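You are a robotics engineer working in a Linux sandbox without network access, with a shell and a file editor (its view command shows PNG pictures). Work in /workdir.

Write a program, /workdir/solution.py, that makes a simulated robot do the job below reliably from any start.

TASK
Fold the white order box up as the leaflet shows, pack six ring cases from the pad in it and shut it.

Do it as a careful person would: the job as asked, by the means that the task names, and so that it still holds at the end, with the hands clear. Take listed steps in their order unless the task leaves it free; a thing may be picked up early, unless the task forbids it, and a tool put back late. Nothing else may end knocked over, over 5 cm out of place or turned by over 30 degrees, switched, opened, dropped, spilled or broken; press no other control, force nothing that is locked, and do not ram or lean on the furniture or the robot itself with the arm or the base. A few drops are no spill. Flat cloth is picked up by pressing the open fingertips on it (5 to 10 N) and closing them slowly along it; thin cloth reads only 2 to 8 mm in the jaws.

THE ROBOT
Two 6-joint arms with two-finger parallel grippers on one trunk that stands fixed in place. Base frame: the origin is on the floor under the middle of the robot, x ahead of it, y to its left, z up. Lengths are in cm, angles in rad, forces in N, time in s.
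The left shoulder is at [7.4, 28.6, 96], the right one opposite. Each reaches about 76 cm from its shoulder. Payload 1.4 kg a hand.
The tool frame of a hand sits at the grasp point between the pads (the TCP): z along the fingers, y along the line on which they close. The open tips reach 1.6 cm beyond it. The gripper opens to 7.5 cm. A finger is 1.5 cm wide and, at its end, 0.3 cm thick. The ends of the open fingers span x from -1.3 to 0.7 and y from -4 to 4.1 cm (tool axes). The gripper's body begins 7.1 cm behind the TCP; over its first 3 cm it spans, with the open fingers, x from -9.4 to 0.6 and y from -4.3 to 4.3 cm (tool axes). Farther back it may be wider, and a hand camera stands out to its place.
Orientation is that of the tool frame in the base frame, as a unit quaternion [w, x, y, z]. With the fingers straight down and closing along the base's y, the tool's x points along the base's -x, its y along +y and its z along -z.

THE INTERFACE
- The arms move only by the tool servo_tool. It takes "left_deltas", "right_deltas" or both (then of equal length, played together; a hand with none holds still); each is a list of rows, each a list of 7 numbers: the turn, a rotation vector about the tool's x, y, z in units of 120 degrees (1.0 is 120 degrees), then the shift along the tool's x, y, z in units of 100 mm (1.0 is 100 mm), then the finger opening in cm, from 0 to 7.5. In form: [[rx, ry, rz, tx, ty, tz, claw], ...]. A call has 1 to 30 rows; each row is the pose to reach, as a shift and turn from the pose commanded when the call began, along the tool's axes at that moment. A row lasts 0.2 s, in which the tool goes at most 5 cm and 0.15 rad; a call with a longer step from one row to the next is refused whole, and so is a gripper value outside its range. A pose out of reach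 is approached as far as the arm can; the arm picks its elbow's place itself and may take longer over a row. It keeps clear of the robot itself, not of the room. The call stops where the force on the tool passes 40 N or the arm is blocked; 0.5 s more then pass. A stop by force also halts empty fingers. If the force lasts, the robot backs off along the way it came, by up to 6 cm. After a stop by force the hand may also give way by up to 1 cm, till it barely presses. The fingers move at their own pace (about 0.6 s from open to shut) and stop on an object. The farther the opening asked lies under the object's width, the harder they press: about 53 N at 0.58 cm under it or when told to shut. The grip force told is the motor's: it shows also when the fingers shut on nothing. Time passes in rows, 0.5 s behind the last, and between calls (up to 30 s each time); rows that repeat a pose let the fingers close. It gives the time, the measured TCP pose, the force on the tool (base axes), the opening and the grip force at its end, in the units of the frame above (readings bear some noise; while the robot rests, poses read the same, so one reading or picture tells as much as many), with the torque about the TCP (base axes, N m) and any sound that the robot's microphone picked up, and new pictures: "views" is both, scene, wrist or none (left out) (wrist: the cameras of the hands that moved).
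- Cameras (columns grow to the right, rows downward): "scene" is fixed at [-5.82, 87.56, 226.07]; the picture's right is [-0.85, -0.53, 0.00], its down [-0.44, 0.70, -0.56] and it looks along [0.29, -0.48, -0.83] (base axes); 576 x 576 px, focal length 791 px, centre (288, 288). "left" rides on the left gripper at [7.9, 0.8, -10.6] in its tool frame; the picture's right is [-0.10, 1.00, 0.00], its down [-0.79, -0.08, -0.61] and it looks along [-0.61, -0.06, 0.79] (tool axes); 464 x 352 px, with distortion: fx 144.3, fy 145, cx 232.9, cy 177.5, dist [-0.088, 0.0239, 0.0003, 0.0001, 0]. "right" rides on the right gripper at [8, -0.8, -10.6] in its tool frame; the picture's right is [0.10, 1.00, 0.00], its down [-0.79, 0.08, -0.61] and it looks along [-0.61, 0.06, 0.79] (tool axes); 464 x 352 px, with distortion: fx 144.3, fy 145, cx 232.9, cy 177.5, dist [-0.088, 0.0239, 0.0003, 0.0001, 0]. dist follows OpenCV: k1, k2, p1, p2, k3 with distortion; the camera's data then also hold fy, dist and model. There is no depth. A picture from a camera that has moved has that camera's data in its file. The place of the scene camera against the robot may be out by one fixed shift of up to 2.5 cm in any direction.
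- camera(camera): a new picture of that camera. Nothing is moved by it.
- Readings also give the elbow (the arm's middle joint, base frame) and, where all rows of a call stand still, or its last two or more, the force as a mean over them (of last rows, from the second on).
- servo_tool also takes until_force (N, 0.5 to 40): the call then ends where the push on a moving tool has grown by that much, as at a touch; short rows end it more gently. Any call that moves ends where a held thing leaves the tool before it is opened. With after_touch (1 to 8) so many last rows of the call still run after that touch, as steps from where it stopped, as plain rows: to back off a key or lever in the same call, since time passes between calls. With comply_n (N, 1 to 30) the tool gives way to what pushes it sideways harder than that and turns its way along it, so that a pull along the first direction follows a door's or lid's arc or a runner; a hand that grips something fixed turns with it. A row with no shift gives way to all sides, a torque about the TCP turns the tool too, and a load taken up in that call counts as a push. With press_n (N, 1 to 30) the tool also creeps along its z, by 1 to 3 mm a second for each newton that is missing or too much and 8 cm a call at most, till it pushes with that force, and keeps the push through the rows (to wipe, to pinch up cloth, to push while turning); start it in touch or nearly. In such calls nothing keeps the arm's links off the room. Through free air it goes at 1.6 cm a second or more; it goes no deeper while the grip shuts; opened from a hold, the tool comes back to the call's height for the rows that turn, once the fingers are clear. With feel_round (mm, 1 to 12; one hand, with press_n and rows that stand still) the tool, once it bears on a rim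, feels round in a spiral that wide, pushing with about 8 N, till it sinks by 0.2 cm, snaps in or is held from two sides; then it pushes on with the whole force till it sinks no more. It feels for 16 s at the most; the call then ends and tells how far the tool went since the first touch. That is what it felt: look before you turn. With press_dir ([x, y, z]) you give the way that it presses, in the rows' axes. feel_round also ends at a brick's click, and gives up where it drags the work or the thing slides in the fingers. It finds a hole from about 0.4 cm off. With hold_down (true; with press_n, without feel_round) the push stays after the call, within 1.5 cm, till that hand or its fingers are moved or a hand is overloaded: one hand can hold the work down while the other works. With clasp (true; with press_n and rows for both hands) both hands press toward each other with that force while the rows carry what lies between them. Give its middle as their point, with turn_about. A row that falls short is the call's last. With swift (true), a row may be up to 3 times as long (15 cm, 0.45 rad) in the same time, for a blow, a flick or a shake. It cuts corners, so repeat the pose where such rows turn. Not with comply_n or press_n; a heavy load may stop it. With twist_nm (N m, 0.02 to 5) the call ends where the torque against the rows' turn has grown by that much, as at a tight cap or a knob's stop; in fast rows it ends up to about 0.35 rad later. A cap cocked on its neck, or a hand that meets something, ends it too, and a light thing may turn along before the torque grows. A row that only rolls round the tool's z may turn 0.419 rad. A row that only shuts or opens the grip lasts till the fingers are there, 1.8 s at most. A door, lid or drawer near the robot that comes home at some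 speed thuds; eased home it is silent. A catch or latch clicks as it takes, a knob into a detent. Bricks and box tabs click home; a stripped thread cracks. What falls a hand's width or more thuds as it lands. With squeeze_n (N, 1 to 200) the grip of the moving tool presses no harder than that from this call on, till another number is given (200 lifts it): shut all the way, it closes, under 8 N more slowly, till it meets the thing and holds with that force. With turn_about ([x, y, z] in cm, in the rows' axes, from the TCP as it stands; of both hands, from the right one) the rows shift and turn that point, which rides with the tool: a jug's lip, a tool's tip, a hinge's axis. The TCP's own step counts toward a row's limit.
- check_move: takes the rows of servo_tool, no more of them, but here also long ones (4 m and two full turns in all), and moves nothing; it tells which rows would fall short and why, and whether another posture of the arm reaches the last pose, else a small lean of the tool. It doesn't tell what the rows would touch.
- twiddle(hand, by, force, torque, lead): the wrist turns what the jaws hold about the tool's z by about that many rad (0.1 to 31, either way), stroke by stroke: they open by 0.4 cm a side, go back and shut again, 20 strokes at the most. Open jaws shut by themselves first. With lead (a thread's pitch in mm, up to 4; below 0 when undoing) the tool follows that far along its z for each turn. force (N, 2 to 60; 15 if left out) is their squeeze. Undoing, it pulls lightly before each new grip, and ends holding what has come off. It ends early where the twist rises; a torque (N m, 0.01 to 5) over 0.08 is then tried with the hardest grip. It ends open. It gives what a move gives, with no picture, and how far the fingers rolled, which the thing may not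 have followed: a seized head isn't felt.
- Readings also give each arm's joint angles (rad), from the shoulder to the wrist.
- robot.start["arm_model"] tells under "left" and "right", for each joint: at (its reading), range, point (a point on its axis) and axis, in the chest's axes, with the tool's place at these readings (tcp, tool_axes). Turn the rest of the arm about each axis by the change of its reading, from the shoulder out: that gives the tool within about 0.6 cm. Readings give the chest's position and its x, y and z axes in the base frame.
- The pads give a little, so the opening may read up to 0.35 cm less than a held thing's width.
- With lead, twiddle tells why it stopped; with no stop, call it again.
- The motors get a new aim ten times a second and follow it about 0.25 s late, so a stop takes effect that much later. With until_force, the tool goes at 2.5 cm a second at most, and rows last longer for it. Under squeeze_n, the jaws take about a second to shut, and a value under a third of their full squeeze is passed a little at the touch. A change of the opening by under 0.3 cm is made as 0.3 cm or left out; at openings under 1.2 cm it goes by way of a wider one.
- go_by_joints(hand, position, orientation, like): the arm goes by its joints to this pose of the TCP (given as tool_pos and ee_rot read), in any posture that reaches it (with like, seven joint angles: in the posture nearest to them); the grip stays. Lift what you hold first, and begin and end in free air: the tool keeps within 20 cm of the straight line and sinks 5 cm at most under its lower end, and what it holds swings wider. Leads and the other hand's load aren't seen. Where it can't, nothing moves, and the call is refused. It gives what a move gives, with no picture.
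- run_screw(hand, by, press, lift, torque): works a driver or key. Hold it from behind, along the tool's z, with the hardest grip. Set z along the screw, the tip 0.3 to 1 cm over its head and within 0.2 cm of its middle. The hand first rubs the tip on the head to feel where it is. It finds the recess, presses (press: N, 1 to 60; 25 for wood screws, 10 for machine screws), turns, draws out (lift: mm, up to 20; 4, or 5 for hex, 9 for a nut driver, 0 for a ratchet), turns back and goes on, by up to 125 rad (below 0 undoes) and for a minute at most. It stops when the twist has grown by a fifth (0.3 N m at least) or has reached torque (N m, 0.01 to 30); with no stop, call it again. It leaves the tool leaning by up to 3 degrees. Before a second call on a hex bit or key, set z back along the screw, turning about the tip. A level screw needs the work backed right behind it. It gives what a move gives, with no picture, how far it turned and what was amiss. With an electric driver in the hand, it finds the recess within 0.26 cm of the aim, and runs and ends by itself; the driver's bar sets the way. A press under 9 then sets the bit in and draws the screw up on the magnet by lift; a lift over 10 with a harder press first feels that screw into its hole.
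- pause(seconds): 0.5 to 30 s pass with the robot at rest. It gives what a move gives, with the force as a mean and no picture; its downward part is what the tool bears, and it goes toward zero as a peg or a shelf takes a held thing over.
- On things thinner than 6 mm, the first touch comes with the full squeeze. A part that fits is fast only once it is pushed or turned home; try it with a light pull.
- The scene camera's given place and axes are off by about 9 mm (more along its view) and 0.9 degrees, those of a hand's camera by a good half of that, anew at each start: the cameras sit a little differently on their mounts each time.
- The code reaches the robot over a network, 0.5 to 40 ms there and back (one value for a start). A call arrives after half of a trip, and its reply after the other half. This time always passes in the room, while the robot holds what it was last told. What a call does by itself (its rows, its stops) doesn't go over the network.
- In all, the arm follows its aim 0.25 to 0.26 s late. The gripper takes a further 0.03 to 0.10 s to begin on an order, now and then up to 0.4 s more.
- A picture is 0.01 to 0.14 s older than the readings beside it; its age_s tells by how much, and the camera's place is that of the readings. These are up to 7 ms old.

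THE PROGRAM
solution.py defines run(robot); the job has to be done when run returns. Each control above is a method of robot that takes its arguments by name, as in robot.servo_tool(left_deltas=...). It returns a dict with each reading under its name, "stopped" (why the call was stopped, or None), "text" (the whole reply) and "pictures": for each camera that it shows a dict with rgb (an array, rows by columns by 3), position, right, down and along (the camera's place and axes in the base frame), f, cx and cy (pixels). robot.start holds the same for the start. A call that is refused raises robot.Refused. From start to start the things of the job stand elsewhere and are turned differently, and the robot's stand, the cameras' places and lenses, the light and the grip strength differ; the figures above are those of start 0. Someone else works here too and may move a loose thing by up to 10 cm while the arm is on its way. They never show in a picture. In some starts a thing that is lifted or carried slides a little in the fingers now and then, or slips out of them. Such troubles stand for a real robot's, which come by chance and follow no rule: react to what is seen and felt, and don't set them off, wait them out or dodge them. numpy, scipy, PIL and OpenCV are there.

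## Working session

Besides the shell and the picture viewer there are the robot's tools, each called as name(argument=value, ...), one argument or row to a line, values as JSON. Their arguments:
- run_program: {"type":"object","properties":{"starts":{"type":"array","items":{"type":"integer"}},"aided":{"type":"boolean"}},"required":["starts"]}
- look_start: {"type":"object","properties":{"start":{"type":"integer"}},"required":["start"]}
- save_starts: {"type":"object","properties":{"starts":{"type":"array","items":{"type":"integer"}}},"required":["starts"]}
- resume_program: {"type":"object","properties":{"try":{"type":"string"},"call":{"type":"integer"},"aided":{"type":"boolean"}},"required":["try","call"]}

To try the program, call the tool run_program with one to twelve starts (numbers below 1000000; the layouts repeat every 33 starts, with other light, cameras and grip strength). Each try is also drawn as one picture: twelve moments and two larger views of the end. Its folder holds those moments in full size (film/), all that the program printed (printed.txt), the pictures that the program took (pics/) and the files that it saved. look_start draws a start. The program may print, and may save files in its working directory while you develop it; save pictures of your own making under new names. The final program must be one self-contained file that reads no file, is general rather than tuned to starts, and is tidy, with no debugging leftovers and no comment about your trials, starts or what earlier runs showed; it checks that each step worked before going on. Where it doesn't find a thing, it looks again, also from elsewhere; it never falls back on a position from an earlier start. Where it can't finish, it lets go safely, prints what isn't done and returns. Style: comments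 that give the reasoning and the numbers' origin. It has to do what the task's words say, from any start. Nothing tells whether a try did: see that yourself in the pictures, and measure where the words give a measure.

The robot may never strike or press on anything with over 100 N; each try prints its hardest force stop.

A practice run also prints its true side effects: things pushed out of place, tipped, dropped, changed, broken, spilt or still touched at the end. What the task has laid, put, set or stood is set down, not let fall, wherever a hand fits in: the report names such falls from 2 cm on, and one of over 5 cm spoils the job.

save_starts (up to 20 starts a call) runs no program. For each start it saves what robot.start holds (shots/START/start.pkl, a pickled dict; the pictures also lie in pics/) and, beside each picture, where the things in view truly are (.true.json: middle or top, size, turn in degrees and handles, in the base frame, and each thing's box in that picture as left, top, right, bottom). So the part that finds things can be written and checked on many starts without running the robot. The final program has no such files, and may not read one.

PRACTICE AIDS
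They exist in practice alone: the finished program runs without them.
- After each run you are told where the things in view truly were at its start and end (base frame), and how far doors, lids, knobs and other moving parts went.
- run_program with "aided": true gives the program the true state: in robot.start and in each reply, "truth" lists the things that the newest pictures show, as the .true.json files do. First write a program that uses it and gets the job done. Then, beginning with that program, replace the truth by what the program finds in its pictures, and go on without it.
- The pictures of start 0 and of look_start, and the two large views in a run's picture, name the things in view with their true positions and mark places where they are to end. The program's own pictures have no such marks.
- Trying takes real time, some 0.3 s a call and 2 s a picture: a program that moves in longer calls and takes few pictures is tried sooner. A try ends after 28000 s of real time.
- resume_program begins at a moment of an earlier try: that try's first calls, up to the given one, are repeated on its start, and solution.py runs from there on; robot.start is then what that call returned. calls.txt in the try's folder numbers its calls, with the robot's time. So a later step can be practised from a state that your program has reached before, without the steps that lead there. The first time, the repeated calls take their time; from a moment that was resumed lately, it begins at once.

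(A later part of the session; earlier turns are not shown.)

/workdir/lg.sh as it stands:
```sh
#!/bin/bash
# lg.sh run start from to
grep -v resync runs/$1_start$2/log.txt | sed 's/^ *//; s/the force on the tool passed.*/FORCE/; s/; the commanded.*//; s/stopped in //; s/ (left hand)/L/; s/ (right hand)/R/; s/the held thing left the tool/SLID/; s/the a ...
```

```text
truly, at the start (base frame, cm): white order box middle [43.8, 23.0, 75.1], turned -12.0 degrees; ring case middle [35.3, -8.8, 76.9], turned 77.0 degrees; white order box inside top [43.8, 23.2, 75.3], turned -12.0 degrees; ring case middle [36.6, -0.9, 76.9], turned 84.0 degrees; ring case middle [45.0, -2.3, 76.9], turned 81.0 degrees; ring case middle [52.0, -11.6, 76.9], turned 83.0 degrees; ring case middle [53.3, -3.7, 76.9], turned 76.0 degrees; ring case middle [43.6, -10.2, 76.9], turned 85.0 degrees; white order box left front ear middle [29.3, 15.0, 75.1], turned to -0.0 degrees (shut 90.0, open 0.0); white order box wall top middle [41.1, 9.9, 75.1], turned to 0.0 degrees (shut 90.0, open 0.0); white order box front wall middle [41.6, 12.6, 75.1], turned to -0.0 degrees (shut 90.0, open 0.0); white order box inner wall middle [40.5, 7.2, 75.1], turned to 0.0 degrees (shut 90.0, open 0.0); white order box left side middle [31.4, 25.5, 75.1], turned to 0.0 degrees (shut 90.0, open 0.0); mould clamp middle [40.5, -45.0, 78.8], turned -90.0 degrees; spacer middle [32.2, -59.5, 76.7], turned -90.0 degrees; thumb nut middle [36.7, -59.5, 77.0], turned -90.0 degrees
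truly, at the end (base frame, cm): white order box middle [40.2, 13.3, 75.1], turned -8.0 degrees; ring case middle [46.5, 15.2, 76.6], turned 171.0 degrees; white order box inside top [40.2, 13.5, 75.3], turned -8.0 degrees; ring case middle [40.9, 15.8, 76.6], turned 171.0 degrees; ring case middle [35.3, 17.1, 76.6], turned 171.0 degrees; ring case middle [45.9, 9.4, 76.6], turned 171.0 degrees; ring case middle [40.1, 10.6, 76.6], turned 171.0 degrees; ring case middle [34.3, 11.6, 76.6], turned 171.0 degrees; pink mould half middle [32.5, -30.0, 75.8], turned -84.0 degrees; mould clamp middle [40.5, -45.0, 78.8], turned -90.0 degrees; white order box left back ear middle [34.0, 22.2, 77.6], turned to 89.5 degrees (shut 90.0, open 0.0); yellow mould half middle [45.5, -30.0, 75.8], turned -95.0 degrees; white order box back wall middle [41.4, 21.4, 77.6], turned to 88.8 degrees (shut 90.0, open 0.0); locating pin middle [28.0, -58.5, 76.6], turned -90.0 degrees; spacer middle [32.2, -59.5, 76.7], turned -90.0 degrees; thumb nut middle [36.7, -59.5, 77.0], turned -90.0 degrees
truly, parts that move: white order box left front ear turns from 90 (shut) to 0 (open) degrees: -0 at the start, -12.5 to 167.7 on the way, 89.6 at the end; white order box wall top turns from 90 (shut) to 0 (open) degrees: 0 at the start, -0.5 to 83.4 on the way, 82.1 at the end; white order box front wall turns from 90 (shut) to 0 (open) degrees: -0 at the start, -1.1 to 90.8 on the way, 89.5 at the end; white order box inner wall turns from 90 (shut) to 0 (open) degrees: 0 at the start, 0 to 124.5 on the way, 96.9 at the end; white order box left side turns from 90 (shut) to 0 (open) degrees: 0 at the start, 0 to 142.1 on the way, 89.5 at the end; white order box left back ear turns from 90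 (shut) to 0 (open) degrees: 0 at the start, -12.7 to 172 on the way, 89.5 at the end; white order box left lid wing turns from 90 (shut) to 0 (open) degrees: 0 at the start, 0 to 143 on the way, 87.9 at the end; white order box back wall turns from 90 (shut) to 0 (open) degrees: -0 at the start, -0.7 to 90.7 on the way, 88.8 at the end

start 74: the program ran to its end; ended at 1076 s after 721 calls; force stops 4, the hardest at 40 N; side effects: none; picture: runs/096_start74/film.png
truly, at the start (base frame, cm): white order box middle [38.3, 5.5, 75.1], turned -14.0 degrees; ring case middle [41.7, -37.8, 76.9], turned 42.0 degrees; white order box inside top [38.3, 5.6, 75.3], turned -14.0 degrees; ring case middle [37.2, -19.6, 76.9], turned 43.0 degrees; ring case middle [42.5, -26.2, 76.9], turned 40.0 degrees; ring case middle [47.9, -32.8, 76.9], turned 35.0 degrees; ring case middle [31.0, -24.6, 76.9], turned 36.0 degrees; ring case middle [36.3, -31.2, 76.9], turned 44.0 degrees; white order box left front ear middle [23.4, -1.9, 75.1], turned to -0.0 degrees (shut 90.0, open 0.0); white order box front wall middle [35.7, -4.8, 75.1], turned to -0.0 degrees (shut 90.0, open 0.0); white order box left side middle [26.0, 8.5, 75.1], turned to 0.0 degrees (shut 90.0, open 0.0); white order box wall top middle [35.0, -7.6, 75.1], turned to 0.0 degrees (shut 90.0, open 0.0); white order box inner wall middle [34.4, -10.2, 75.1], turned to 0.0 degrees (shut 90.0, open 0.0); pad middle [39.4, -28.7, 75.3], turned 39.0 degrees; white order box left back ear middle [28.6, 18.8, 75.1], turned to 0.0 degrees (shut 90.0, open 0.0); white order box back wall middle [40.9, 15.8, 75.1], turned to -0.0 degrees (shut 90.0, open 0.0)
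truly, at the end (base frame, cm): white order box middle [39.6, 5.0, 75.1], turned -1.0 degrees; ring case middle [44.7, 8.3, 76.6], turned 0.0 degrees; white order box inside top [39.6, 5.1, 75.3], turned -1.0 degrees; ring case middle [39.9, 8.1, 76.6], turned 0.0 degrees; ring case middle [34.0, 8.3, 76.6], turned -1.0 degrees; ring case middle [44.9, 2.1, 76.6], turned 0.0 degrees; ring case middle [39.5, 2.2, 76.6], turned 0.0 degrees; ring case middle [34.0, 2.2, 76.6], turned 0.0 degrees; pink mould half middle [32.5, -50.0, 75.8], turned -84.0 degrees; pad middle [39.4, -28.7, 75.3], turned 39.0 degrees; perforated flask middle [45.7, 56.9, 82.5], turned -87.0 degrees; yellow mould half middle [45.5, -50.0, 75.8], turned -95.0 degrees; white order box left back ear middle [32.2, 12.9, 77.6], turned to 89.7 degrees (shut 90.0, open 0.0); white order box back wall middle [39.7, 13.2, 77.6], turned to 87.9 degrees (shut 90.0, open 0.0); mould clamp middle [40.5, -65.0, 78.8], turned -90.0 degrees; white order box right back ear middle [47.1, 12.7, 77.6], turned to 89.4 degrees (shut 90.0, open 0.0)
truly, parts that move: white order box left front ear turns from 90 (shut) to 0 (open) degrees: -0 at the start, -19.9 to 162.9 on the way, 89.6 at the end; white order box front wall turns from 90 (shut) to 0 (open) degrees: -0 at the start, -0.9 to 90.5 on the way, 89.5 at the end; white order box left side turns from 90 (shut) to 0 (open) degrees: 0 at the start, 0 to 145 on the way, 89.7 at the end; white order box wall top turns from 90 (shut) to 0 (open) degrees: 0 at the start, -0.4 to 80.4 on the way, 78.3 at the end; white order box inner wall turns from 90 (shut) to 0 (open) degrees: 0 at the start, 0 to 123.6 on the way, 100.7 at the end; white order box left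 back ear turns from 90 (shut) to 0 (open) degrees: 0 at the start, -18.8 to 172 on the way, 89.7 at the end; white order box back wall turns from 90 (shut) to 0 (open) degrees: -0 at the start, -1.7 to 90.7 on the way, 87.9 at the end; white order box left lid wing turns from 90 (shut) to 0 (open) degrees: 0 at the start, 0 to 159 on the way, 87.9 at the end

start 76: the program ran to its end; ended at 1496 s after 1037 calls; force stops 1, the hardest at 40 N; side effects: none; picture: runs/096_start76/film.png
truly, at the start (base frame, cm): white order box middle [49.3, 23.0, 75.1], turned 36.0 degrees; ring case middle [54.1, -6.8, 76.9], turned -11.0 degrees; white order box inside top [49.2, 23.1, 75.3], turned 36.0 degrees; ring case middle [41.9, -21.1, 76.9], turned -12.0 degrees; ring case middle [49.6, -23.2, 76.9], turned -19.0 degrees; ring case middle [51.8, -15.0, 76.9], turned -14.0 degrees; ring case middle [44.1, -12.9, 76.9], turned -10.0 degrees; ring case middle [46.3, -4.7, 76.9], turned -18.0 degrees; white order box left side middle [39.1, 15.6, 75.1], turned to 0.0 degrees (shut 90.0, open 0.0); white order box left front ear middle [45.3, 6.9, 75.1], turned to 0.0 degrees (shut 90.0, open 0.0); white order box left back ear middle [32.9, 24.2, 75.1], turned to 0.0 degrees (shut 90.0, open 0.0); white order box left lid wing middle [27.6, 33.3, 75.1], turned to -0.0 degrees (shut 90.0, open 0.0); white order box front wall middle [55.5, 14.3, 75.1], turned to -0.0 degrees (shut 90.0, open 0.0); white order box back wall middle [43.1, 31.6, 75.1], turned to -0.0 degrees (shut 90.0, open 0.0); pink mould half middle [47.5, -35.0, 75.8], turned -84.0 degrees; white order box wall top middle [57.1, 12.1, 75.1], turned to 0.0 degrees (shut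 90.0, open 0.0)
truly, at the end (base frame, cm): white order box middle [39.2, 11.5, 75.1], turned -11.0 degrees; ring case middle [45.6, 13.4, 76.6], turned 79.0 degrees; white order box inside top [39.2, 11.6, 75.3], turned -11.0 degrees; ring case middle [39.9, 14.5, 76.6], turned 80.0 degrees; ring case middle [34.0, 15.7, 76.6], turned 79.0 degrees; ring case middle [44.6, 7.7, 76.6], turned 79.0 degrees; ring case middle [38.8, 9.1, 76.6], turned 80.0 degrees; ring case middle [32.9, 9.9, 76.6], turned 79.0 degrees; white order box left back ear middle [33.4, 20.6, 77.6], turned to 89.5 degrees (shut 90.0, open 0.0); pink mould half middle [47.5, -35.0, 75.8], turned -84.0 degrees; white order box back wall middle [40.8, 19.5, 77.6], turned to 88.5 degrees (shut 90.0, open 0.0); white order box left lid wing middle [29.7, 13.7, 77.8], turned to 89.4 degrees (shut 90.0, open 0.0); white order box left side middle [29.2, 13.4, 77.6], turned to 89.6 degrees (shut 90.0, open 0.0); white order box lid middle [39.3, 12.1, 79.7], turned to 94.0 degrees (shut 90.0, open 0.0); white order box right back ear middle [48.0, 17.8, 77.6], turned to 89.5 degrees (shut 90.0, open 0.0); mould clamp middle [55.5, -50.0, 78.8], turned -90.0 degrees
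truly, parts that move: white order box left side turns from 90 (shut) to 0 (open) degrees: 0 at the start, 0 to 146.8 on the way, 89.6 at the end; white order box left front ear turns from 90 (shut) to 0 (open) degrees: 0 at the start, -27.9 to 172 on the way, 89.6 at the end; white order box left back ear turns from 90 (shut) to 0 (open) degrees: 0 at the start, -27.9 to 172 on the way, 89.5 at the end; white order box left lid wing turns from 90 (shut) to 0 (open) degrees: -0 at the start, -0 to 155.4 on the way, 89.4 at the end; white order box front wall turns from 90 (shut) to 0 (open) degrees: -0 at the start, -0.9 to 90.6 on the way, 89.5 at the end; white order box back wall turns from 90 (shut) to 0 (open) degrees: -0 at the start, -1.6 to 90.7 on the way, 88.5 at the end; white order box wall top turns from 90 (shut) to 0 (open) degrees: 0 at the start, -2.9 to 81.2 on the way, 79.4 at the end; white order box lid turns from 90 (shut) to 0 (open) degrees: -0 at the start, -0.3 to 94 on the way, 94 at the end

start 77: the program ran to its end; ended at 154 s after 147 calls; force stops 0; side effects: none; picture: runs/096_start77/film.png
truly, at the start (base frame, cm): white order box middle [46.7, 11.7, 75.1], turned 11.0 degrees; ring case middle [47.0, -24.7, 76.9], turned -17.0 degrees; white order box inside top [46.6, 11.8, 75.3], turned 11.0 degrees; ring case middle [44.4, -32.8, 76.9], turned -22.0 degrees; ring case middle [49.6, -16.6, 76.9], turned -14.0 degrees; ring case middle [42.0, -14.2, 76.9], turned -21.0 degrees; ring case middle [36.8, -30.4, 76.9], turned -15.0 degrees; ring case middle [39.4, -22.3, 76.9], turned -13.0 degrees; white order box left side middle [34.3, 9.2, 75.1], turned to 0.0 degrees (shut 90.0, open 0.0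); white order box left front ear middle [36.4, -1.3, 75.1], turned to -0.0 degrees (shut 90.0, open 0.0); pad middle [43.2, -23.5, 75.3], turned -18.0 degrees; white order box left back ear middle [32.2, 19.6, 75.1], turned to 0.0 degrees (shut 90.0, open 0.0); pink mould half middle [42.5, -45.0, 75.8], turned -84.0 degrees; white order box front wall middle [48.7, 1.3, 75.1], turned to -0.0 degrees (shut 90.0, open 0.0); white order box wall top middle [49.3, -1.5, 75.1], turned to 0.0 degrees (shut 90.0, open 0.0); white order box inner wall middle [49.8, -4.2, 75.1], turned to 0.0 degrees (shut 90.0, open 0.0)
truly, at the end (base frame, cm): white order box middle [46.6, 11.6, 75.2], turned 11.0 degrees; ring case middle [47.0, -24.7, 76.9], turned -17.0 degrees; white order box inside top [46.6, 11.8, 75.3], turned 11.0 degrees; ring case middle [44.4, -32.8, 76.9], turned -22.0 degrees; ring case middle [49.6, -16.6, 76.9], turned -14.0 degrees; ring case middle [42.0, -14.2, 76.9], turned -21.0 degrees; ring case middle [36.8, -30.4, 76.9], turned -15.0 degrees; ring case middle [39.4, -22.3, 76.9], turned -13.0 degrees; white order box left lid wing middle [31.2, 30.0, 75.1], turned to 0.0 degrees (shut 90.0, open 0.0); white order box lid flap middle [40.7, 41.4, 75.1], turned to 0.0 degrees (shut 90.0, open 0.0); pink mould half middle [42.5, -45.0, 75.8], turned -84.0 degrees; white order box lid middle [42.6, 31.9, 75.1], turned to 0.0 degrees (shut 90.0, open 0.0); white order box left back ear middle [32.2, 19.5, 75.2], turned to 0.1 degrees (shut 90.0, open 0.0); pad middle [43.2, -23.5, 75.3], turned -18.0 degrees; white order box back wall middle [44.5, 22.0, 75.2], turned to -0.0 degrees (shut 90.0, open 0.0); white order box right lid wing middle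 [53.9, 34.5, 75.2], turned to 0.0 degrees (shut 90.0, open 0.0)
truly, parts that move: white order box left side turns from 90 (shut) to 0 (open) degrees: 0 at the start, 0 to 0 on the way, 0 at the end; white order box left front ear turns from 90 (shut) to 0 (open) degrees: -0 at the start, -0 to -0 on the way, -0 at the end; white order box left back ear turns from 90 (shut) to 0 (open) degrees: 0 at the start, 0 to 0.1 on the way, 0.1 at the end; white order box front wall turns from 90 (shut) to 0 (open) degrees: -0 at the start, -0 to 0.3 on the way, 0.2 at the end; white order box wall top turns from 90 (shut) to 0 (open) degrees: 0 at the start, 0 to 0 on the way, -0 at the end; white order box inner wall turns from 90 (shut) to 0 (open) degrees: 0 at the start, 0 to 0 on the way, 0 at the end; white order box left lid wing turns from 90 (shut) to 0 (open) degrees: 0 at the start, 0 to 0 on the way, 0 at the end; white order box lid flap turns from 90 (shut) to 0 (open) degrees: 0 at the start, 0 to 0 on the way, 0 at the end
Not done: folding the tray, folding the lid, packing, shutting, because the box cannot be moved.

start 80: the program ran to its end; ended at 973 s after 718 calls; force stops 5, the hardest at 46 N; side effects: none; picture: runs/096_start80/film.png
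truly, at the start (base frame, cm): white order box middle [47.5, 34.2, 75.1], turned -14.0 degrees; ring case middle [53.7, -14.9, 76.9], turned 54.0 degrees; white order box inside top [47.6, 34.4, 75.3], turned -14.0 degrees; ring case middle [52.1, -3.3, 76.9], turned 52.0 degrees; ring case middle [40.4, -4.2, 76.9], turned 48.0 degrees; ring case middle [58.7, -8.6, 76.9], turned 47.0 degrees; ring case middle [47.0, -9.5, 76.9], turned 56.0 degrees; ring case middle [45.5, 2.0, 76.9], turned 55.0 degrees; white order box left front ear middle [32.7, 26.9, 75.1], turned to -0.0 degrees (shut 90.0, open 0.0); white order box inner wall middle [43.6, 18.6, 75.1], turned to -0.0 degrees (shut 90.0, open 0.0); white order box wall top middle [44.3, 21.2, 75.1], turned to -0.0 degrees (shut 90.0, open 0.0); pink mould half middle [42.5, -35.0, 75.8], turned -84.0 degrees; white order box front wall middle [44.9, 23.9, 75.1], turned to -0.0 degrees (shut 90.0, open 0.0); white order box left side middle [35.3, 37.3, 75.1], turned to 0.0 degrees (shut 90.0, open 0.0); mould clamp middle [50.5, -50.0, 78.8], turned -90.0 degrees; spacer middle [42.2, -64.5, 76.7], turned -90.0 degrees
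truly, at the end (base frame, cm): white order box middle [38.1, 16.5, 75.1], turned 0.0 degrees; ring case middle [53.9, -15.4, 76.9], turned 55.0 degrees; white order box inside top [38.1, 16.6, 75.3], turned 0.0 degrees; ring case middle [52.0, -3.8, 76.9], turned 53.0 degrees; ring case middle [40.4, -4.9, 76.9], turned 49.0 degrees; ring case middle [58.7, -9.0, 76.9], turned 49.0 degrees; ring case middle [47.1, -10.1, 76.9], turned 57.0 degrees; ring case middle [45.3, 1.4, 76.9], turned 56.0 degrees; white order box lid flap middle [38.0, 39.9, 89.5], turned to 71.6 degrees (shut 90.0, open 0.0); white order box left lid wing middle [28.1, 33.6, 84.5], turned to 83.3 degrees (shut 90.0, open 0.0); white order box lid middle [38.0, 34.6, 82.9], turned to 0.2 degrees (shut 90.0, open 0.0); white order box right lid wing middle [47.8, 33.7, 84.5], turned to 87.1 degrees (shut 90.0, open 0.0); pink mould half middle [42.5, -35.0, 75.8], turned -84.0 degrees; white order box left back ear middle [30.6, 24.0, 77.6], turned to 94.3 degrees (shut 90.0, open 0.0); white order box back wall middle [38.1, 26.6, 76.7], turned to 37.8 degrees (shut 90.0, open 0.0); white order box right back ear middle [45.5, 24.1, 77.7], turned to 94.3 degrees (shut 90.0, open 0.0)
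truly, parts that move: white order box left front ear turns from 90 (shut) to 0 (open) degrees: -0 at the start, -19.6 to 163.9 on the way, 89.6 at the end; white order box inner wall turns from 90 (shut) to 0 (open) degrees: -0 at the start, -0 to 130.2 on the way, 99.3 at the end; white order box wall top turns from 90 (shut) to 0 (open) degrees: -0 at the start, -0.6 to 81.3 on the way, 79.7 at the end; white order box front wall turns from 90 (shut) to 0 (open) degrees: -0 at the start, -1.2 to 90.6 on the way, 89.5 at the end; white order box left side turns from 90 (shut) to 0 (open) degrees: 0 at the start, 0 to 145 on the way, 89.3 at the end; white order box left back ear turns from 90 (shut) to 0 (open) degrees: 0 at the start, -19.9 to 172 on the way, 94.3 at the end; white order box back wall turns from 90 (shut) to 0 (open) degrees: -0 at the start, -0.7 to 90.7 on the way, 37.8 at the end; white order box left lid wing turns from 90 (shut) to 0 (open) degrees: 0 at the start, 0 to 146.4 on the way, 83.3 at the end
Not done: packing, shutting, because the inside of the box is out of reach.

start 83: the program ran to its end; ended at 1329 s after 900 calls; force stops 2, the hardest at 44 N; side effects: none; picture: runs/096_start83/film.png
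truly, at the start (base frame, cm): white order box middle [51.0, 13.5, 75.1], turned -172.0 degrees; ring case middle [52.0, -37.6, 76.9], turned -94.0 degrees; white order box inside top [51.0, 13.3, 75.3], turned -172.0 degrees; ring case middle [52.7, -29.7, 76.9], turned -90.0 degrees; ring case middle [60.5, -38.3, 76.9], turned -91.0 degrees; ring case middle [43.6, -37.0, 76.9], turned -99.0 degrees; ring case middle [44.2, -29.0, 76.9], turned -92.0 degrees; ring case middle [61.1, -30.3, 76.9], turned -98.0 degrees; white order box right back ear middle [39.9, 1.3, 75.1], turned to 0.0 degrees (shut 90.0, open 0.0); white order box right side middle [38.5, 11.8, 75.1], turned to 0.0 degrees (shut 90.0, open 0.0); white order box right lid wing middle [42.3, -8.9, 75.1], turned to 0.0 degrees (shut 90.0, open 0.0); white order box right front ear middle [37.0, 22.4, 75.1], turned to -0.0 degrees (shut 90.0, open 0.0); white order box back wall middle [52.4, 3.0, 75.1], turned to -0.0 degrees (shut 90.0, open 0.0); white order box lid middle [53.7, -7.1, 75.1], turned to -0.0 degrees (shut 90.0, open 0.0); pink mould half middle [42.5, -50.0, 75.8], turned -84.0 degrees; white order box front wall middle [49.5, 24.0, 75.1], turned to -0.0 degrees (shut 90.0, open 0.0)
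truly, at the end (base frame, cm): white order box middle [39.5, 4.9, 75.1], turned 0.0 degrees; ring case middle [45.0, 8.1, 76.6], turned -91.0 degrees; white order box inside top [39.5, 5.1, 75.3], turned 0.0 degrees; ring case middle [39.5, 8.2, 76.6], turned -90.0 degrees; ring case middle [33.8, 8.1, 76.6], turned -90.0 degrees; ring case middle [45.0, 1.9, 76.6], turned -90.0 degrees; ring case middle [39.6, 1.8, 76.6], turned -90.0 degrees; ring case middle [34.2, 1.9, 76.6], turned -89.0 degrees; pink mould half middle [42.5, -50.0, 75.8], turned -84.0 degrees; pad middle [52.4, -33.7, 75.3], turned -95.0 degrees; white order box left back ear middle [32.1, 12.7, 77.6], turned to 92.6 degrees (shut 90.0, open 0.0); white order box back wall middle [39.5, 13.1, 77.6], turned to 89.0 degrees (shut 90.0, open 0.0); perforated flask middle [55.5, 57.0, 82.5], turned -90.0 degrees; yellow mould half middle [55.5, -50.0, 75.8], turned -95.0 degrees; white order box right back ear middle [47.0, 12.6, 77.6], turned to 92.5 degrees (shut 90.0, open 0.0); white order box lid middle [39.5, 5.5, 79.7], turned to 93.4 degrees (shut 90.0, open 0.0)
truly, parts that move: white order box right back ear turns from 90 (shut) to 0 (open) degrees: 0 at the start, -4.9 to 169 on the way, 92.5 at the end; white order box right side turns from 90 (shut) to 0 (open) degrees: 0 at the start, 0 to 140 on the way, 89.7 at the end; white order box right lid wing turns from 90 (shut) to 0 (open) degrees: 0 at the start, 0 to 161.3 on the way, 90.8 at the end; white order box right front ear turns from 90 (shut) to 0 (open) degrees: -0 at the start, -8.2 to 158.2 on the way, 89.6 at the end; white order box back wall turns from 90 (shut) to 0 (open) degrees: -0 at the start, -1.6 to 90.8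 on the way, 89 at the end; white order box lid turns from 90 (shut) to 0 (open) degrees: -0 at the start, -0.7 to 93.4 on the way, 93.4 at the end; white order box front wall turns from 90 (shut) to 0 (open) degrees: -0 at the start, -1.3 to 90.7 on the way, 89.5 at the end; white order box inner wall turns from 90 (shut) to 0 (open) degrees: -0 at the start, -0 to 123.9 on the way, 97.7 at the end

start 87: the program ran to its end; ended at 1150 s after 781 calls; force stops 0; side effects: none; picture: runs/096_start87/film.png
truly, at the start (base frame, cm): white order box middle [45.3, 12.1, 75.1], turned 25.0 degrees; ring case middle [46.0, -19.0, 76.9], turned -90.0 degrees; white order box inside top [45.2, 12.3, 75.3], turned 25.0 degrees; ring case middle [54.5, -19.5, 76.9], turned -88.0 degrees; ring case middle [62.9, -20.0, 76.9], turned -96.0 degrees; ring case middle [62.5, -28.0, 76.9], turned -89.0 degrees; ring case middle [54.0, -27.5, 76.9], turned -92.0 degrees; ring case middle [45.5, -27.0, 76.9], turned -97.0 degrees; white order box left side middle [33.9, 6.8, 75.1], turned to 0.0 degrees (shut 90.0, open 0.0); white order box left back ear middle [29.4, 16.4, 75.1], turned to 0.0 degrees (shut 90.0, open 0.0); pink mould half middle [42.5, -40.0, 75.8], turned -84.0 degrees; white order box left front ear middle [38.4, -2.9, 75.1], turned to -0.0 degrees (shut 90.0, open 0.0); white order box left lid wing middle [25.9, 26.3, 75.1], turned to 0.0 degrees (shut 90.0, open 0.0); white order box back wall middle [40.8, 21.8, 75.1], turned to -0.0 degrees (shut 90.0, open 0.0); spacer middle [42.2, -69.5, 76.7], turned -90.0 degrees; mould clamp middle [50.5, -55.0, 78.8], turned -90.0 degrees
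truly, at the end (base frame, cm): white order box middle [39.8, 1.6, 75.1], turned -28.0 degrees; ring case middle [45.8, 0.8, 76.6], turned -122.0 degrees; white order box inside top [39.9, 1.8, 75.3], turned -28.0 degrees; ring case middle [41.5, 4.8, 76.6], turned -119.0 degrees; ring case middle [35.6, 6.2, 76.6], turned -117.0 degrees; ring case middle [43.6, -3.8, 76.6], turned -117.0 degrees; ring case middle [38.7, -1.3, 76.6], turned -117.0 degrees; ring case middle [33.5, 1.4, 76.6], turned -118.0 degrees; pink mould half middle [42.5, -40.0, 75.8], turned -84.0 degrees; white order box left lid wing middle [35.6, 14.1, 86.6], turned to 92.3 degrees (shut 90.0, open 0.0); white order box lid flap middle [43.8, 9.1, 94.8], turned to 63.0 degrees (shut 90.0, open 0.0); white order box lid middle [44.9, 11.2, 86.5], turned to 46.0 degrees (shut 90.0, open 0.0); yellow mould half middle [55.5, -40.0, 75.8], turned -95.0 degrees; mould clamp middle [50.5, -55.0, 78.8], turned -90.0 degrees; white order box left back ear middle [37.0, 11.9, 77.5], turned to 91.7 degrees (shut 90.0, open 0.0); pad middle [54.2, -23.5, 75.3], turned -93.0 degrees
truly, parts that move: white order box left side turns from 90 (shut) to 0 (open) degrees: 0 at the start, 0 to 143.8 on the way, 91.5 at the end; white order box left back ear turns from 90 (shut) to 0 (open) degrees: 0 at the start, -16.9 to 172 on the way, 91.7 at the end; white order box left front ear turns from 90 (shut) to 0 (open) degrees: -0 at the start, -16.6 to 159 on the way, 89.6 at the end; white order box left lid wing turns from 90 (shut) to 0 (open) degrees: 0 at the start, 0 to 158.4 on the way, 92.3 at the end; white order box back wall turns from 90 (shut) to 0 (open) degrees: -0 at the start, -0.6 to 90.7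 on the way, 36.6 at the end; white order box lid flap turns from 90 (shut) to 0 (open) degrees: 0 at the start, 0 to 138.5 on the way, 63 at the end; white order box lid turns from 90 (shut) to 0 (open) degrees: -0 at the start, -0.6 to 85.9 on the way, 46 at the end; white order box right lid wing turns from 90 (shut) to 0 (open) degrees: 0 at the start, 0 to 143.4 on the way, 93.3 at the end
Not done: shutting, because the box is not to be seen.

start 91: the program ran to its end; ended at 1411 s after 950 calls; force stops 5, the hardest at 46 N; side effects: none; picture: runs/096_start91/film.png
truly, at the start (base frame, cm): white order box middle [41.2, 8.0, 75.1], turned 13.0 degrees; ring case middle [37.8, -25.2, 76.9], turned 84.0 degrees; white order box inside top [41.2, 8.1, 75.3], turned 13.0 degrees; ring case middle [38.2, -17.3, 76.9], turned 91.0 degrees; ring case middle [54.8, -26.0, 76.9], turned 90.0 degrees; ring case middle [46.7, -17.6, 76.9], turned 88.0 degrees; ring case middle [46.3, -25.6, 76.9], turned 92.0 degrees; ring case middle [55.2, -18.0, 76.9], turned 83.0 degrees; white order box left side middle [28.9, 5.2, 75.1], turned to -0.0 degrees (shut 90.0, open 0.0); white order box left back ear middle [26.6, 15.5, 75.1], turned to 0.0 degrees (shut 90.0, open 0.0); white order box left front ear middle [31.3, -5.3, 75.1], turned to -0.0 degrees (shut 90.0, open 0.0); pad middle [46.5, -21.6, 75.3], turned 87.0 degrees; white order box back wall middle [38.9, 18.3, 75.1], turned to -0.0 degrees (shut 90.0, open 0.0); white order box front wall middle [43.6, -2.4, 75.1], turned to -0.0 degrees (shut 90.0, open 0.0); pink mould half middle [37.5, -45.0, 75.8], turned -84.0 degrees; white order box wall top middle [44.2, -5.1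, 75.1], turned to 0.0 degrees (shut 90.0, open 0.0)
truly, at the end (base frame, cm): white order box middle [44.1, -9.2, 75.1], turned -1.0 degrees; ring case middle [49.1, -5.9, 76.6], turned 88.0 degrees; white order box inside top [44.1, -9.0, 75.3], turned -1.0 degrees; ring case middle [43.7, -5.9, 76.6], turned 88.0 degrees; ring case middle [38.2, -5.7, 76.6], turned 89.0 degrees; ring case middle [49.6, -12.4, 76.6], turned 89.0 degrees; ring case middle [44.1, -12.4, 76.6], turned 88.0 degrees; ring case middle [38.4, -12.3, 76.6], turned 87.0 degrees; pink mould half middle [37.5, -45.0, 75.8], turned -84.0 degrees; yellow mould half middle [50.5, -45.0, 75.8], turned -95.0 degrees; white order box wall top middle [43.9, -17.0, 80.1], turned to 77.0 degrees (shut 90.0, open 0.0); pad middle [47.1, -25.5, 75.3], turned 89.0 degrees; white order box front wall middle [43.9, -17.4, 77.6], turned to 89.6 degrees (shut 90.0, open 0.0); white order box inner wall middle [43.9, -16.7, 77.8], turned to 101.9 degrees (shut 90.0, open 0.0); mould clamp middle [45.5, -60.0, 78.8], turned -90.0 degrees; perforated flask middle [50.5, 62.0, 82.5], turned -90.0 degrees
truly, parts that move: white order box left side turns from 90 (shut) to 0 (open) degrees: -0 at the start, -0 to 144.1 on the way, 88.4 at the end; white order box left back ear turns from 90 (shut) to 0 (open) degrees: 0 at the start, -16.7 to 172 on the way, 96.1 at the end; white order box left front ear turns from 90 (shut) to 0 (open) degrees: -0 at the start, -16.5 to 160.5 on the way, 89.9 at the end; white order box back wall turns from 90 (shut) to 0 (open) degrees: -0 at the start, -1.7 to 91.4 on the way, 45.9 at the end; white order box front wall turns from 90 (shut) to 0 (open) degrees: -0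 at the start, -0.6 to 90.6 on the way, 89.6 at the end; white order box wall top turns from 90 (shut) to 0 (open) degrees: 0 at the start, -0.5 to 79.9 on the way, 77 at the end; white order box inner wall turns from 90 (shut) to 0 (open) degrees: 0 at the start, 0 to 125.9 on the way, 101.9 at the end; white order box lid flap turns from 90 (shut) to 0 (open) degrees: 0 at the start, 0 to 128.8 on the way, 72.1 at the end
Not done: shutting, because the box is not to be seen.

start 95: the program ran to its end; ended at 1279 s after 891 calls; force stops 2, the hardest at 40 N; side effects: none; picture: runs/096_start95/film.png
truly, at the start (base frame, cm): white order box middle [50.3, 25.1, 75.1], turned 16.0 degrees; ring case middle [44.7, -7.8, 76.9], turned 62.0 degrees; white order box inside top [50.2, 25.2, 75.3], turned 16.0 degrees; ring case middle [55.8, -4.1, 76.9], turned 66.0 degrees; ring case middle [63.5, -7.6, 76.9], turned 61.0 degrees; ring case middle [60.2, -14.9, 76.9], turned 68.0 degrees; ring case middle [48.1, -0.5, 76.9], turned 69.0 degrees; ring case middle [52.5, -11.3, 76.9], turned 70.0 degrees; white order box left front ear middle [41.1, 11.3, 75.1], turned to -0.0 degrees (shut 90.0, open 0.0); white order box left side middle [38.1, 21.6, 75.1], turned to 0.0 degrees (shut 90.0, open 0.0); white order box left back ear middle [35.3, 31.8, 75.1], turned to 0.0 degrees (shut 90.0, open 0.0); white order box front wall middle [53.2, 14.8, 75.1], turned to -0.0 degrees (shut 90.0, open 0.0); white order box wall top middle [53.9, 12.1, 75.1], turned to 0.0 degrees (shut 90.0, open 0.0); pad middle [54.1, -7.7, 75.3], turned 65.0 degrees; pink mould half middle [47.5, -30.0, 75.8], turned -84.0 degrees; white order box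 inner wall middle [54.7, 9.5, 75.1], turned to 0.0 degrees (shut 90.0, open 0.0)
truly, at the end (base frame, cm): white order box middle [36.5, 20.8, 75.1], turned -3.0 degrees; ring case middle [42.6, 23.0, 76.6], turned 176.0 degrees; white order box inside top [36.5, 21.0, 75.3], turned -3.0 degrees; ring case middle [36.9, 23.8, 76.6], turned 177.0 degrees; ring case middle [34.3, 9.4, 77.0], turned -178.0 degrees; ring case middle [42.2, 17.6, 76.6], turned 177.0 degrees; ring case middle [40.7, 10.1, 77.0], turned 170.0 degrees; ring case middle [63.5, -7.6, 76.9], turned 61.0 degrees; white order box lid flap middle [37.7, 43.6, 90.0], turned to 71.4 degrees (shut 90.0, open 0.0); white order box left lid wing middle [27.6, 38.1, 84.8], turned to 87.1 degrees (shut 90.0, open 0.0); white order box lid middle [37.5, 38.6, 83.2], turned to 2.4 degrees (shut 90.0, open 0.0); white order box right lid wing middle [47.1, 37.1, 84.8], turned to 89.8 degrees (shut 90.0, open 0.0); white order box left back ear middle [29.5, 28.7, 77.6], turned to 95.4 degrees (shut 90.0, open 0.0); white order box back wall middle [37.0, 30.9, 76.7], turned to 38.3 degrees (shut 90.0, open 0.0); white order box right back ear middle [44.4, 28.0, 77.7], turned to 94.9 degrees (shut 90.0, open 0.0); white order box left side middle [26.3, 21.3, 77.6], turned to 89.3 degrees (shut 90.0, open 0.0)
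truly, parts that move: white order box left front ear turns from 90 (shut) to 0 (open) degrees: -0 at the start, -23.7 to 172 on the way, 89.6 at the end; white order box left side turns from 90 (shut) to 0 (open) degrees: 0 at the start, 0 to 146.5 on the way, 89.3 at the end; white order box left back ear turns from 90 (shut) to 0 (open) degrees: 0 at the start, -24 to 172 on the way, 95.4 at the end; white order box front wall turns from 90 (shut) to 0 (open) degrees: -0 at the start, -0.6 to 90.6 on the way, 89.6 at the end; white order box wall top turns from 90 (shut) to 0 (open) degrees: 0 at the start, -0.4 to 80.3 on the way, 77.7 at the end; white order box inner wall turns from 90 (shut) to 0 (open) degrees: 0 at the start, 0 to 126.5 on the way, 101.3 at the end; white order box left lid wing turns from 90 (shut) to 0 (open) degrees: 0 at the start, 0 to 149.4 on the way, 87.1 at the end; white order box lid turns from 90 (shut) to 0 (open) degrees: -0 at the start, -0.5 to 15.4 on the way, 2.4 at the end
Not done: packing, shutting, because the inside of the box is out of reach.
```

```bash
cd /workdir
for s in 66 67 69 72 74 76 77 80 83 87 91 95; do echo -n "$s: "; grep -E "^#|^DONE|WINGS" runs/096_start$s/log.txt | sed 's/^#[0-9]*\///; s/s / /' | awk '{ if ($1=="DONE"||$1=="WINGS") printf "| "; else {n=$2; gsub(/[aeiou_]/,"",n); w=""; for(i=3;i<=NF;i++) w=w substr($i,1,1); if (n!="stcs" && n!="pckcs") printf "%s%s ", substr(n,1,4), (w==""?"":"-" w)} }'; echo; done
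```

```text
66: | crry lft-rs lft-ls crry lft-ls crry crry vrbn-ls vrbn-ls crry vrbn-ls vrbn-ls vrbn-ls lft-rs crry lft-rs lft-rs vrbn-rs vrbn-rs lft-iw fldr-lbe fldr-rbe fldr-lfe fldr-rfe stnd-ls stnd-rs stnd-ls rsfr lckf prss lckf prss | crry lft-lf stnd-lf bndf rlln-llw rlln-rlw vrbn-llw crry vrbn-llw vrbn-llw vrbn-llw crry vrbn-llw stnd-rlw stnd-rlw vrbn-rlw | crry strt rsbc | 
67: | crry lft-rs crry vrbn-rs vrbn-rs vrbn-rs lft-ls vrbn-ls vrbn-ls lft-iw fldr-lbe fldr-rbe fldr-lfe fldr-rfe stnd-ls stnd-rs stnd-rs rsfr lckf prss | crry lft-lf stnd-lf bndf rlln-llw rlln-rlw vrbn-llw vrbn-llw vrbn-rlw | strt rsbc | 
69: | crry lft-rs lft-ls crry vrbn-ls vrbn-ls lft-rs crry vrbn-rs lft-iw fldr-lbe fldr-rbe fldr-lfe fldr-rfe stnd-ls stnd-rs rsfr lckf prss | crry lft-lf stnd-lf bndf rlln-llw rlln-rlw vrbn-llw vrbn-rlw | crry strt rsbc | | shtl shtl shtl shtl 
72: | crry lft-rs lft-ls crry vrbn-ls lft-rs lft-rs vrbn-rs lft-iw fldr-lbe fldr-rbe fldr-lfe fldr-rfe fldr-rfe stnd-ls stnd-rs rsfr lckf prss lckf prss | crry lft-lf lft-lf lft-lf lft-lf stnd-lf bndf rlln-llw rlln-rlw crry vrbn-llw vrbn-rlw | crry strt rsbc | | shtl | 
74: | crry lft-rs crry vrbn-rs vrbn-rs lft-ls vrbn-ls vrbn-ls lft-iw fldr-lbe fldr-rbe fldr-lfe fldr-rfe stnd-ls stnd-rs rsfr lckf prss | lft-lf stnd-lf bndf rlln-llw rlln-rlw vrbn-llw vrbn-rlw | crry strt rsbc | | shtl | 
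76: | crry lft-rs crry lft-ls crry vrbn-ls vrbn-ls vrbn-rs vrbn-rs lft-iw lft-iw fldr-lbe fldr-rbe fldr-lfe fldr-rfe crry fldr-rfe stnd-rs rsfr lckf prss stnd-ls lckf prss stnd-ls lckf crry lckf lckf prss | crry lft-lf stnd-lf bndf rlln-llw rlln-rlw crry vrbn-llw vrbn-llw stnd-rlw rlln-rlw vrbn-rlw | strt rsbc | | shtl | 
77: | crry lft-rs crry lft-ls crry 
80: | crry lft-rs crry lft-ls crry vrbn-ls vrbn-ls vrbn-ls vrbn-rs lft-iw lft-iw fldr-lbe fldr-rbe fldr-lfe fldr-rfe crry fldr-rfe stnd-rs rsfr lckf crry lckf prss | crry lft-lf lft-lf stnd-lf bndf rlln-llw rlln-rlw vrbn-llw vrbn-rlw | crry strt rsbc | 
83: | crry lft-rs crry vrbn-rs lft-ls lft-ls vrbn-ls vrbn-ls vrbn-ls vrbn-ls crry vrbn-ls lft-iw crry crry lft-iw fldr-lbe fldr-rbe fldr-lbe fldr-lfe fldr-rfe stnd-ls stnd-rs stnd-rs rsfr lckf prss | crry lft-lf stnd-lf bndf rlln-llw rlln-rlw vrbn-llw vrbn-rlw | crry strt rsbc | | shtl | 
87: | crry lft-rs crry vrbn-rs lft-ls vrbn-ls lft-iw fldr-lbe fldr-rbe fldr-lfe fldr-rfe stnd-ls stnd-rs rsfr lckf prss | lft-lf stnd-lf bndf rlln-llw rlln-rlw vrbn-llw vrbn-rlw | crry strt rsbc | | shtl shtl 
91: | crry lft-ls crry vrbn-ls vrbn-ls lft-rs lft-rs lft-rs lft-rs vrbn-rs lft-iw lft-iw fldr-lbe fldr-rbe fldr-lfe fldr-rfe stnd-ls stnd-rs rsfr lckf prss | crry lft-lf stnd-lf bndf rlln-llw rlln-rlw vrbn-llw vrbn-llw vrbn-rlw | crry strt rsbc | | shtl shtl 
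95: | crry lft-rs lft-ls crry vrbn-ls vrbn-ls lft-rs vrbn-rs vrbn-rs lft-iw lft-iw lft-iw fldr-lbe fldr-rbe fldr-lfe fldr-rfe crry fldr-rfe stnd-rs rsfr lckf prss lckf prss lckf prss | crry lft-lf stnd-lf bndf rlln-llw rlln-rlw vrbn-llw vrbn-llw stnd-rlw vrbn-rlw | crry strt rsbc | 
```

```bash
cd /workdir && for s in 72 69 87 91; do echo "== $s"; n=$(grep -v resync runs/096_start$s/log.txt | grep -n "shut_lid" | head -1 | cut -d: -f1); ./lg.sh 096 $s $((n-3)) $((n+30)) 120 | sed 's/w 0.0 g 4[0-9] //; s/w -*0.[0-9] g [0-9]* //'; done
```

```text
== 72
#779/1150s see 0.46/578 at 41.5 11.8 -7 err 0.6 -0.4 -0.4 bw=36? l=0 lf=67(71)
count [[0.4, 2.7], [-5.4, 3.3], [6.1, 3.3], [6.4, -2.5], [0.4, -1.8], [-5.6, -1.9]]
DONE packing
#788/1162s shut_lid
r [-2.  -8.3  4.7] f 17 lf=71 mv [-0.6  0.4] 0
l [ 0.1 21.7 11.6] f 2 l=0 lf=71 mv [-0.6  0.4] 0
l [ 0.1 18.1 14.7] f 3 l=2 lf=71 mv [-0.6  0.4] 0
l [-0.  13.7 16.8] f 2 l=4 lf=71 mv [-0.6  0.4] 0
l [ 0.1  6.8 12.9] f 3 l=14 lf=71 mv [-0.6  0.4] 0
l [ 0.1  2.1 10.8] f 4 l=50 lf=71 mv [-0.6  0.4] 0
l [-0.   0.6  9. ] f 2 l=66 lf=71 mv [-0.6  0.4] 0
r [-2.2 -8.7  5.2] f 1 l=66 lf=71 mv [-0.6  0.4] 0
r [-1.7 -9.7  9.9] f 2 bw=91 l=66 lf=71 mv [-0.6  0.3] 0
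r [-2.2 -7.9  8. ] f 2 bw=91 l=66 lf=80 mv [-0.6  0.3] 0
r [-2.  -6.1  8.3] f 4 bw=90 l=67 lf=110 mv [-0.6  0.3] 0
l [0.1 0.4 8.5] f 5 bw=89 l=72 lf=110 mv [-0.6  0.4] 0
r [-1.9 -5.9  7.5] f 2 bw=86 l=76 lf=104 mv [-0.5  0.6] 0
l [-0.   0.3  7.7] f 3 bw=86 l=81 lf=92 mv [-0.5  0.9] 0
r [-1.8 -6.   7.1] f 3 l=81 lf=92 mv [-0.5  1.1] 0
l [-0.3 -0.2  6.3] f 1 l=87 lf=92 mv [-0.5  1.1] -1
r [ -1.9 -12.9   9.8] f 1 bw=88 l=87 lf=92 mv [-0.5  1.1] -1
l [-0.4 -0.3  5.5] f 2 bw=89 l=91 lf=89 mv [-0.5  1.1] -1
l [-0.4 -0.3  5.1] f 12 bw=89 l=93 lf=87 mv [-0.5  1.1] -1
#832/1223s see 0.47/425 at 40.7 13.2 -9 err 0.5 -0.1 -0.7 bw=85(89) l=92 lf=88
DONE shutting
== 69
#682/969s see 0.48/626 at 41.2 3.7 0 err 0.1 0.0 0.2 bw=41? l=-1(3) lf=73
count [[5.8, 3.4], [5.7, -2.5], [0.2, 3.3], [0.1, -2.8], [-5.3, 3.3], [-5.2, -2.5]]
DONE packing
#692/981s shut_lid
r [-2.2 -8.3  4.4] f 14 l=3 lf=72 mv [-0.1 -0. ] 0
l [-0.  20.9 12.5] f 2 l=3 lf=72 llw=84 mv [-0.1 -0. ] 0
l [-0.1 17.4 15.3] f 3 l=4 lf=72 llw=84 mv [-0.1 -0. ] 0
l [-0.  13.8 16.8] f 3 l=6 lf=72 llw=84 mv [-0.1 -0. ] 0
l [-0.2  6.8 13. ] f 2 l=8 lf=72 llw=84 mv [-0.1 -2.1] 2
l [ 0.4  2.7 11.2] f 5 bw=91 l=23 llw=84 mv [ 1.3 -3.1] -8
l [0.3 2.  8.4] f 4 bw=91 l=51 mv [ 1.4 -3.1] -9
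r [ -3.  -10.6   3.6] f 2 bw=91 l=68 lf=72 mv [ 1.9 -3.1] -4
r [-2.3 -9.6  9.2] f 1 bw=88 l=56 lf=72 mv [ 1.7 -3.5] -3
r [-2.1 -8.   8. ] f 2 bw=88 l=56 lf=98 mv [ 1.7 -3.5] -3
r [-2.  -6.5  7.6] f 3 bw=88 l=54 lf=120 mv [ 1.7 -3.5] -3
l [-0.1  0.8  8.6] f 8 bw=91 l=52 lf=123 mv [ 1.7 -3.5] -3
r [-2.  -6.2  7.4] f 2 bw=91 l=52 lf=126 mv [ 1.7 -3.5] -3
l [-0.1  0.6  8.5] f 10 bw=91 l=54 lf=129 mv [ 1.8 -3.7] -3
r [-2.  -6.6  6.5] f 2 bw=91 l=57 lf=130 mv [ 1.8 -3.7] -3
l [0.  0.  7.9] f 11 bw=91 l=60 lf=133 mv [ 1.9 -3.9] -3
r [ -2.3 -13.3   9. ] f 1 bw=91 l=66 lf=49 mv [ 1.9 -3.9] -3
l [ 0.  -0.2  7.3] f 13 bw=91 l=68 lf=39 mv [ 1.9 -3.9] -3
#735/1039s see 0.48/598 at 42.4 -1.0 2 err 0.1 0.1 -0.4 bw=49 l=44 lf=43(40)
#743/1048s BAD 0.38/545 at 42.6 -1.1 1 err 0.3 0.0 -0.8 bw=47? l=44 lf=40
#743/1048s see 0.45/541 at 42.6 -1.1 1 err 0.3 0.0 -0.8 bw=47? l=44 lf=40
#743/1048s BAD 0.34/1157 at 42.5 -1.1 1 err 0.2 0.0 -0.7 bw=48? l=45 lf=42
#743/1048s BAD 0.34/1161 at 42.5 -1.1 1 err 0.2 0.0 -0.7 bw=48? l=45 lf=42
#745/1077s shut_lid
r [-2.1 -8.4  4.5] f 15  mv [-0.2 -0. ] 1
l [-0.3 10.9 16.8] f 2 l=43 lf=40 llw=84 mv [-0.2 -0. ] 1
l [-0.3  9.6 17. ] f 1 l=45 lf=40 llw=84 mv [-0.2 -0. ] 1
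l [-0.2  8.3 17.1] f 1 l=47 lf=40 llw=84 mv [-0.2 -0. ] 0
l [ 0.   4.1 13.6] f 12 l=59 lf=40 llw=84 mv [-0.2 -0. ] 0
l [ 1.2  2.2 13.4] f 24 l=58 lf=40 llw=85 mv [ 0.7 -0.9] -6
== 87
#625/889s see 0.44/616 at 41.2 3.6 -1 err 0.4 -0.4 0.0 bw=37? l=4 lf=68
count [[5.5, 3.7], [0.1, 3.5], [5.8, -2.5], [0.3, -2.8], [-5.4, 3.6], [-5.8, -2.4]]
DONE packing
#635/901s shut_lid
r [ -4.  -10.8   0.5] f 1 l=4 lf=70 mv [-0.4  0.4] 0
l [ 0.1 21.3 11.9] f 2 l=4 lf=70 mv [-0.4  0.4] 0
l [ 0.1 17.5 15.1] f 2 l=5 lf=70 mv [-0.4  0.4] 0
l [ 0.1 13.8 16.8] f 2 l=7 lf=70 mv [-0.4  0.4] 0
l [-0.   6.7 13. ] f 1 l=9 lf=70 mv [-0.5 -2.3] 1
l [ 0.   2.5 11. ] f 4 bw=91 l=22 mv [-0. -3.] -2
l [0.1 1.5 8.5] f 4 bw=91 l=48 mv [-0.  -3.3] -3
r [ -2.6 -10.    4.3] f 2 bw=91 l=59 lf=70 mv [ 0.5 -1.7] -1
r [-2.2 -9.9  9.4] f 2 bw=91 l=58 lf=70 mv [ 0.4 -2.2] -1
r [-2.2 -8.   7.9] f 3 bw=91 l=58 lf=103 mv [ 0.4 -2.2] -1
r [-2.2 -6.3  7.8] f 4 bw=91 l=57 lf=127 mv [ 0.4 -2.2] -1
l [-0.1  0.8  8.6] f 7 bw=91 l=58 lf=128 mv [ 0.4 -2.4] -1
r [-2.2 -6.2  7.4] f 2 bw=91 l=59 lf=132 mv [ 0.4 -2.4] -1
l [0.1 0.2 8.4] f 7 bw=91 l=60 lf=138 mv [ 0.5 -2.8] -1
r [-2.1 -6.5  6.5] f 2 bw=91 l=64 lf=137 mv [ 0.5 -2.8] -1
l [ 0.1 -0.   8. ] f 13 bw=91 l=64 lf=136 mv [ 0.5 -2.9] -1
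r [ -2.  -13.1   9.6] f 2 bw=91 l=79 lf=64 mv [ 0.5 -2.9] -1
l [ 0.1 -0.5  6.3] f 6 bw=91 l=82 lf=58 mv [ 0.5 -2.9] -1
l [ 0.  -0.4  5.9] f 13 bw=91 l=85 lf=40 mv [ 0.5 -2.9] -1
#679/961s BAD 0.33/423 at 38.4 1.9 -1 err 0.4 -0.2 0.2 bw=89? l=90(50) lf=73(61)
#679/961s BAD 0.40/422 at 38.4 1.9 -1 err 0.4 -0.2 0.2 bw=89? l=90(50) lf=73(61)
#687/977s see 0.45/462 at 38.4 2.1 -1 err 0.4 0.0 0.1 bw=40? l=43? lf=63?
#687/977s BAD 0.36/1016 at 38.4 2.1 -1 err 0.4 0.0 0.2 bw=40? l=43? lf=63?
#687/977s BAD 0.35/1017 at 38.4 2.1 -1 err 0.4 0.0 0.2 bw=40? l=43? lf=63?
#689/1005s shut_lid
r [-2.1 -8.1  4.9] f 14  mv [-0.4 -0. ] 0
l [-0.1 13.1 16.4] f 1 l=43 lf=62 mv [-0.4 -0. ] 0
l [-0.  11.  16.8] f 1 l=46 lf=62 mv [-0.4 -0. ] 0
l [-0.3  8.7 17. ] f 1 l=50 lf=62 mv [-0.4 -0. ] 0
l [ 0.3  4.3 13.8] f 11 l=61 lf=62 mv [-0.2 -0.2] -1
== 91
#773/1114s see 0.50/607 at 41.2 4.2 0 err 0.5 -0.0 -0.6 bw=38? l=3 lf=68(71)
count [[5.3, 3.4], [-5.7, 3.2], [5.8, -3.0], [-0.2, 3.0], [0.3, -2.9], [-5.4, -2.9]]
DONE packing
#784/1126s shut_lid
r [-2.  -8.3  4.9] f 14 l=4 lf=71 mv [-0.5  0. ] 1
l [ 0.1 21.3 12.3] f 0 l=4 lf=71 llw=82 mv [-0.5  0. ] 1
l [ 0.1 17.6 15.2] f 1 l=5 lf=71 llw=82 mv [-0.5  0. ] 1
l [ 0.1 13.7 16.9] f 2 l=7 lf=71 llw=82 mv [-0.5  0. ] 1
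l [-0.2  6.9 12.8] f 2 l=12 lf=71 llw=82 mv [-0.5  0. ] 1
l [-0.2  3.  11.3] f 9 bw=91 l=41 lf=71 llw=79 mv [-0.4  0. ] 1
l [ 0.   2.6 11.1] f 26 bw=91 l=41 lf=71 llw=78 mv [-0.2 -0.2] 0
r [-1.7 -9.5  5.3] f 3 bw=91 l=41 lf=71 llw=77 mv [ 1.  -1.9] -6
r [-2.3 -9.8  9.3] f 1 bw=91 l=41 lf=71 llw=77 mv [ 1.1 -3.3] -7
r [-2.2 -7.6  8.1] f 1 bw=91 l=41 lf=71 llw=77 mv [ 1.1 -3.3] -7
r [-2.3 -6.5  7.5] f 4 bw=91 l=41 lf=85 llw=77 mv [ 1.1 -3.4] -7
l [ 1.6 -0.  11. ] f 15 bw=91 l=41 lf=85 llw=77 mv [ 1.1 -3.4] -7
r [-2.1 -6.4  7.1] f 2 bw=91 l=41 lf=88 llw=77 mv [ 1.1 -3.4] -6
l [ 1.8 -0.5 10.9] f 18 l=41 lf=86 llw=76 mv [ 1.4 -3.9] -5
r [-1.7 -6.5  6.8] f 2 l=41 lf=88 llw=76 mv [ 1.4 -3.9] -5
l [ 2.  -0.9 10.8] f 22 l=41 lf=88 llw=76 mv [ 1.6 -4.2] -4
r [ -1.8 -13.    9.7] f 1 bw=91 l=41 lf=72 llw=75 mv [ 1.6 -4.3] -4
l [ 2.7 -1.9  9.8] f 14 bw=91 l=41 lf=72 llw=75 mv [ 2.2 -6.3] -3
#826/1184s BAD 0.20/605 at 41.7 3.4 3 err -0.1 7.5 -2.9 bw=34(45) l=63(20) lf=46(72)
#826/1184s BAD 0.33/591 at 42.1 -4.0 5 err 0.3 0.1 -0.8 bw=42(45) l=19 lf=80(72)
#835/1199s BAD 0.21/569 at 43.2 13.5 -11 err 1.4 17.6 -17.2 bw=40? l=38(20) lf=104(72)
#835/1199s BAD 0.21/570 at 43.2 13.5 -11 err 1.4 17.6 -17.2 bw=40? l=38(20) lf=104(72)
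#843/1211s BAD 0.23/580 at 43.1 13.1 -10 err 1.3 17.2 -15.9 bw=46? l=33(20) lf=95?
#843/1211s BAD 0.24/577 at 43.1 13.1 -10 err 1.3 17.2 -15.9 bw=46? l=33(20) lf=95?
#851/1226s BAD 0.31/423 at 42.8 -3.7 4 err 1.0 0.4 -1.6 bw=35(41) l=7(18) lf=51(69)
#851/1226s BAD 0.33/409 at 42.9 -3.7 5 err 1.1 0.4 -0.9 bw=38(41) l=4(18) lf=57(69)
#860/1240s BAD 0.28/489 at 42.1 -3.9 2 err 0.3 0.2 -3.8 bw=30(41) l=20 lf=64(69)
#860/1240s BAD 0.38/500 at 42.4 -3.9 5 err 0.6 0.2 -1.3 bw=38 l=11(18) lf=77(69)
#860/1240s BAD 0.34/906 at 42.4 -3.8 5 err 0.6 0.3 -1.0 bw=37(41) l=14(18) lf=69
#860/1240s BAD 0.38/931 at 42.6 -3.9 5 err 0.8 0.2 -1.0 bw=35(41) l=7(18) lf=55(69)
```

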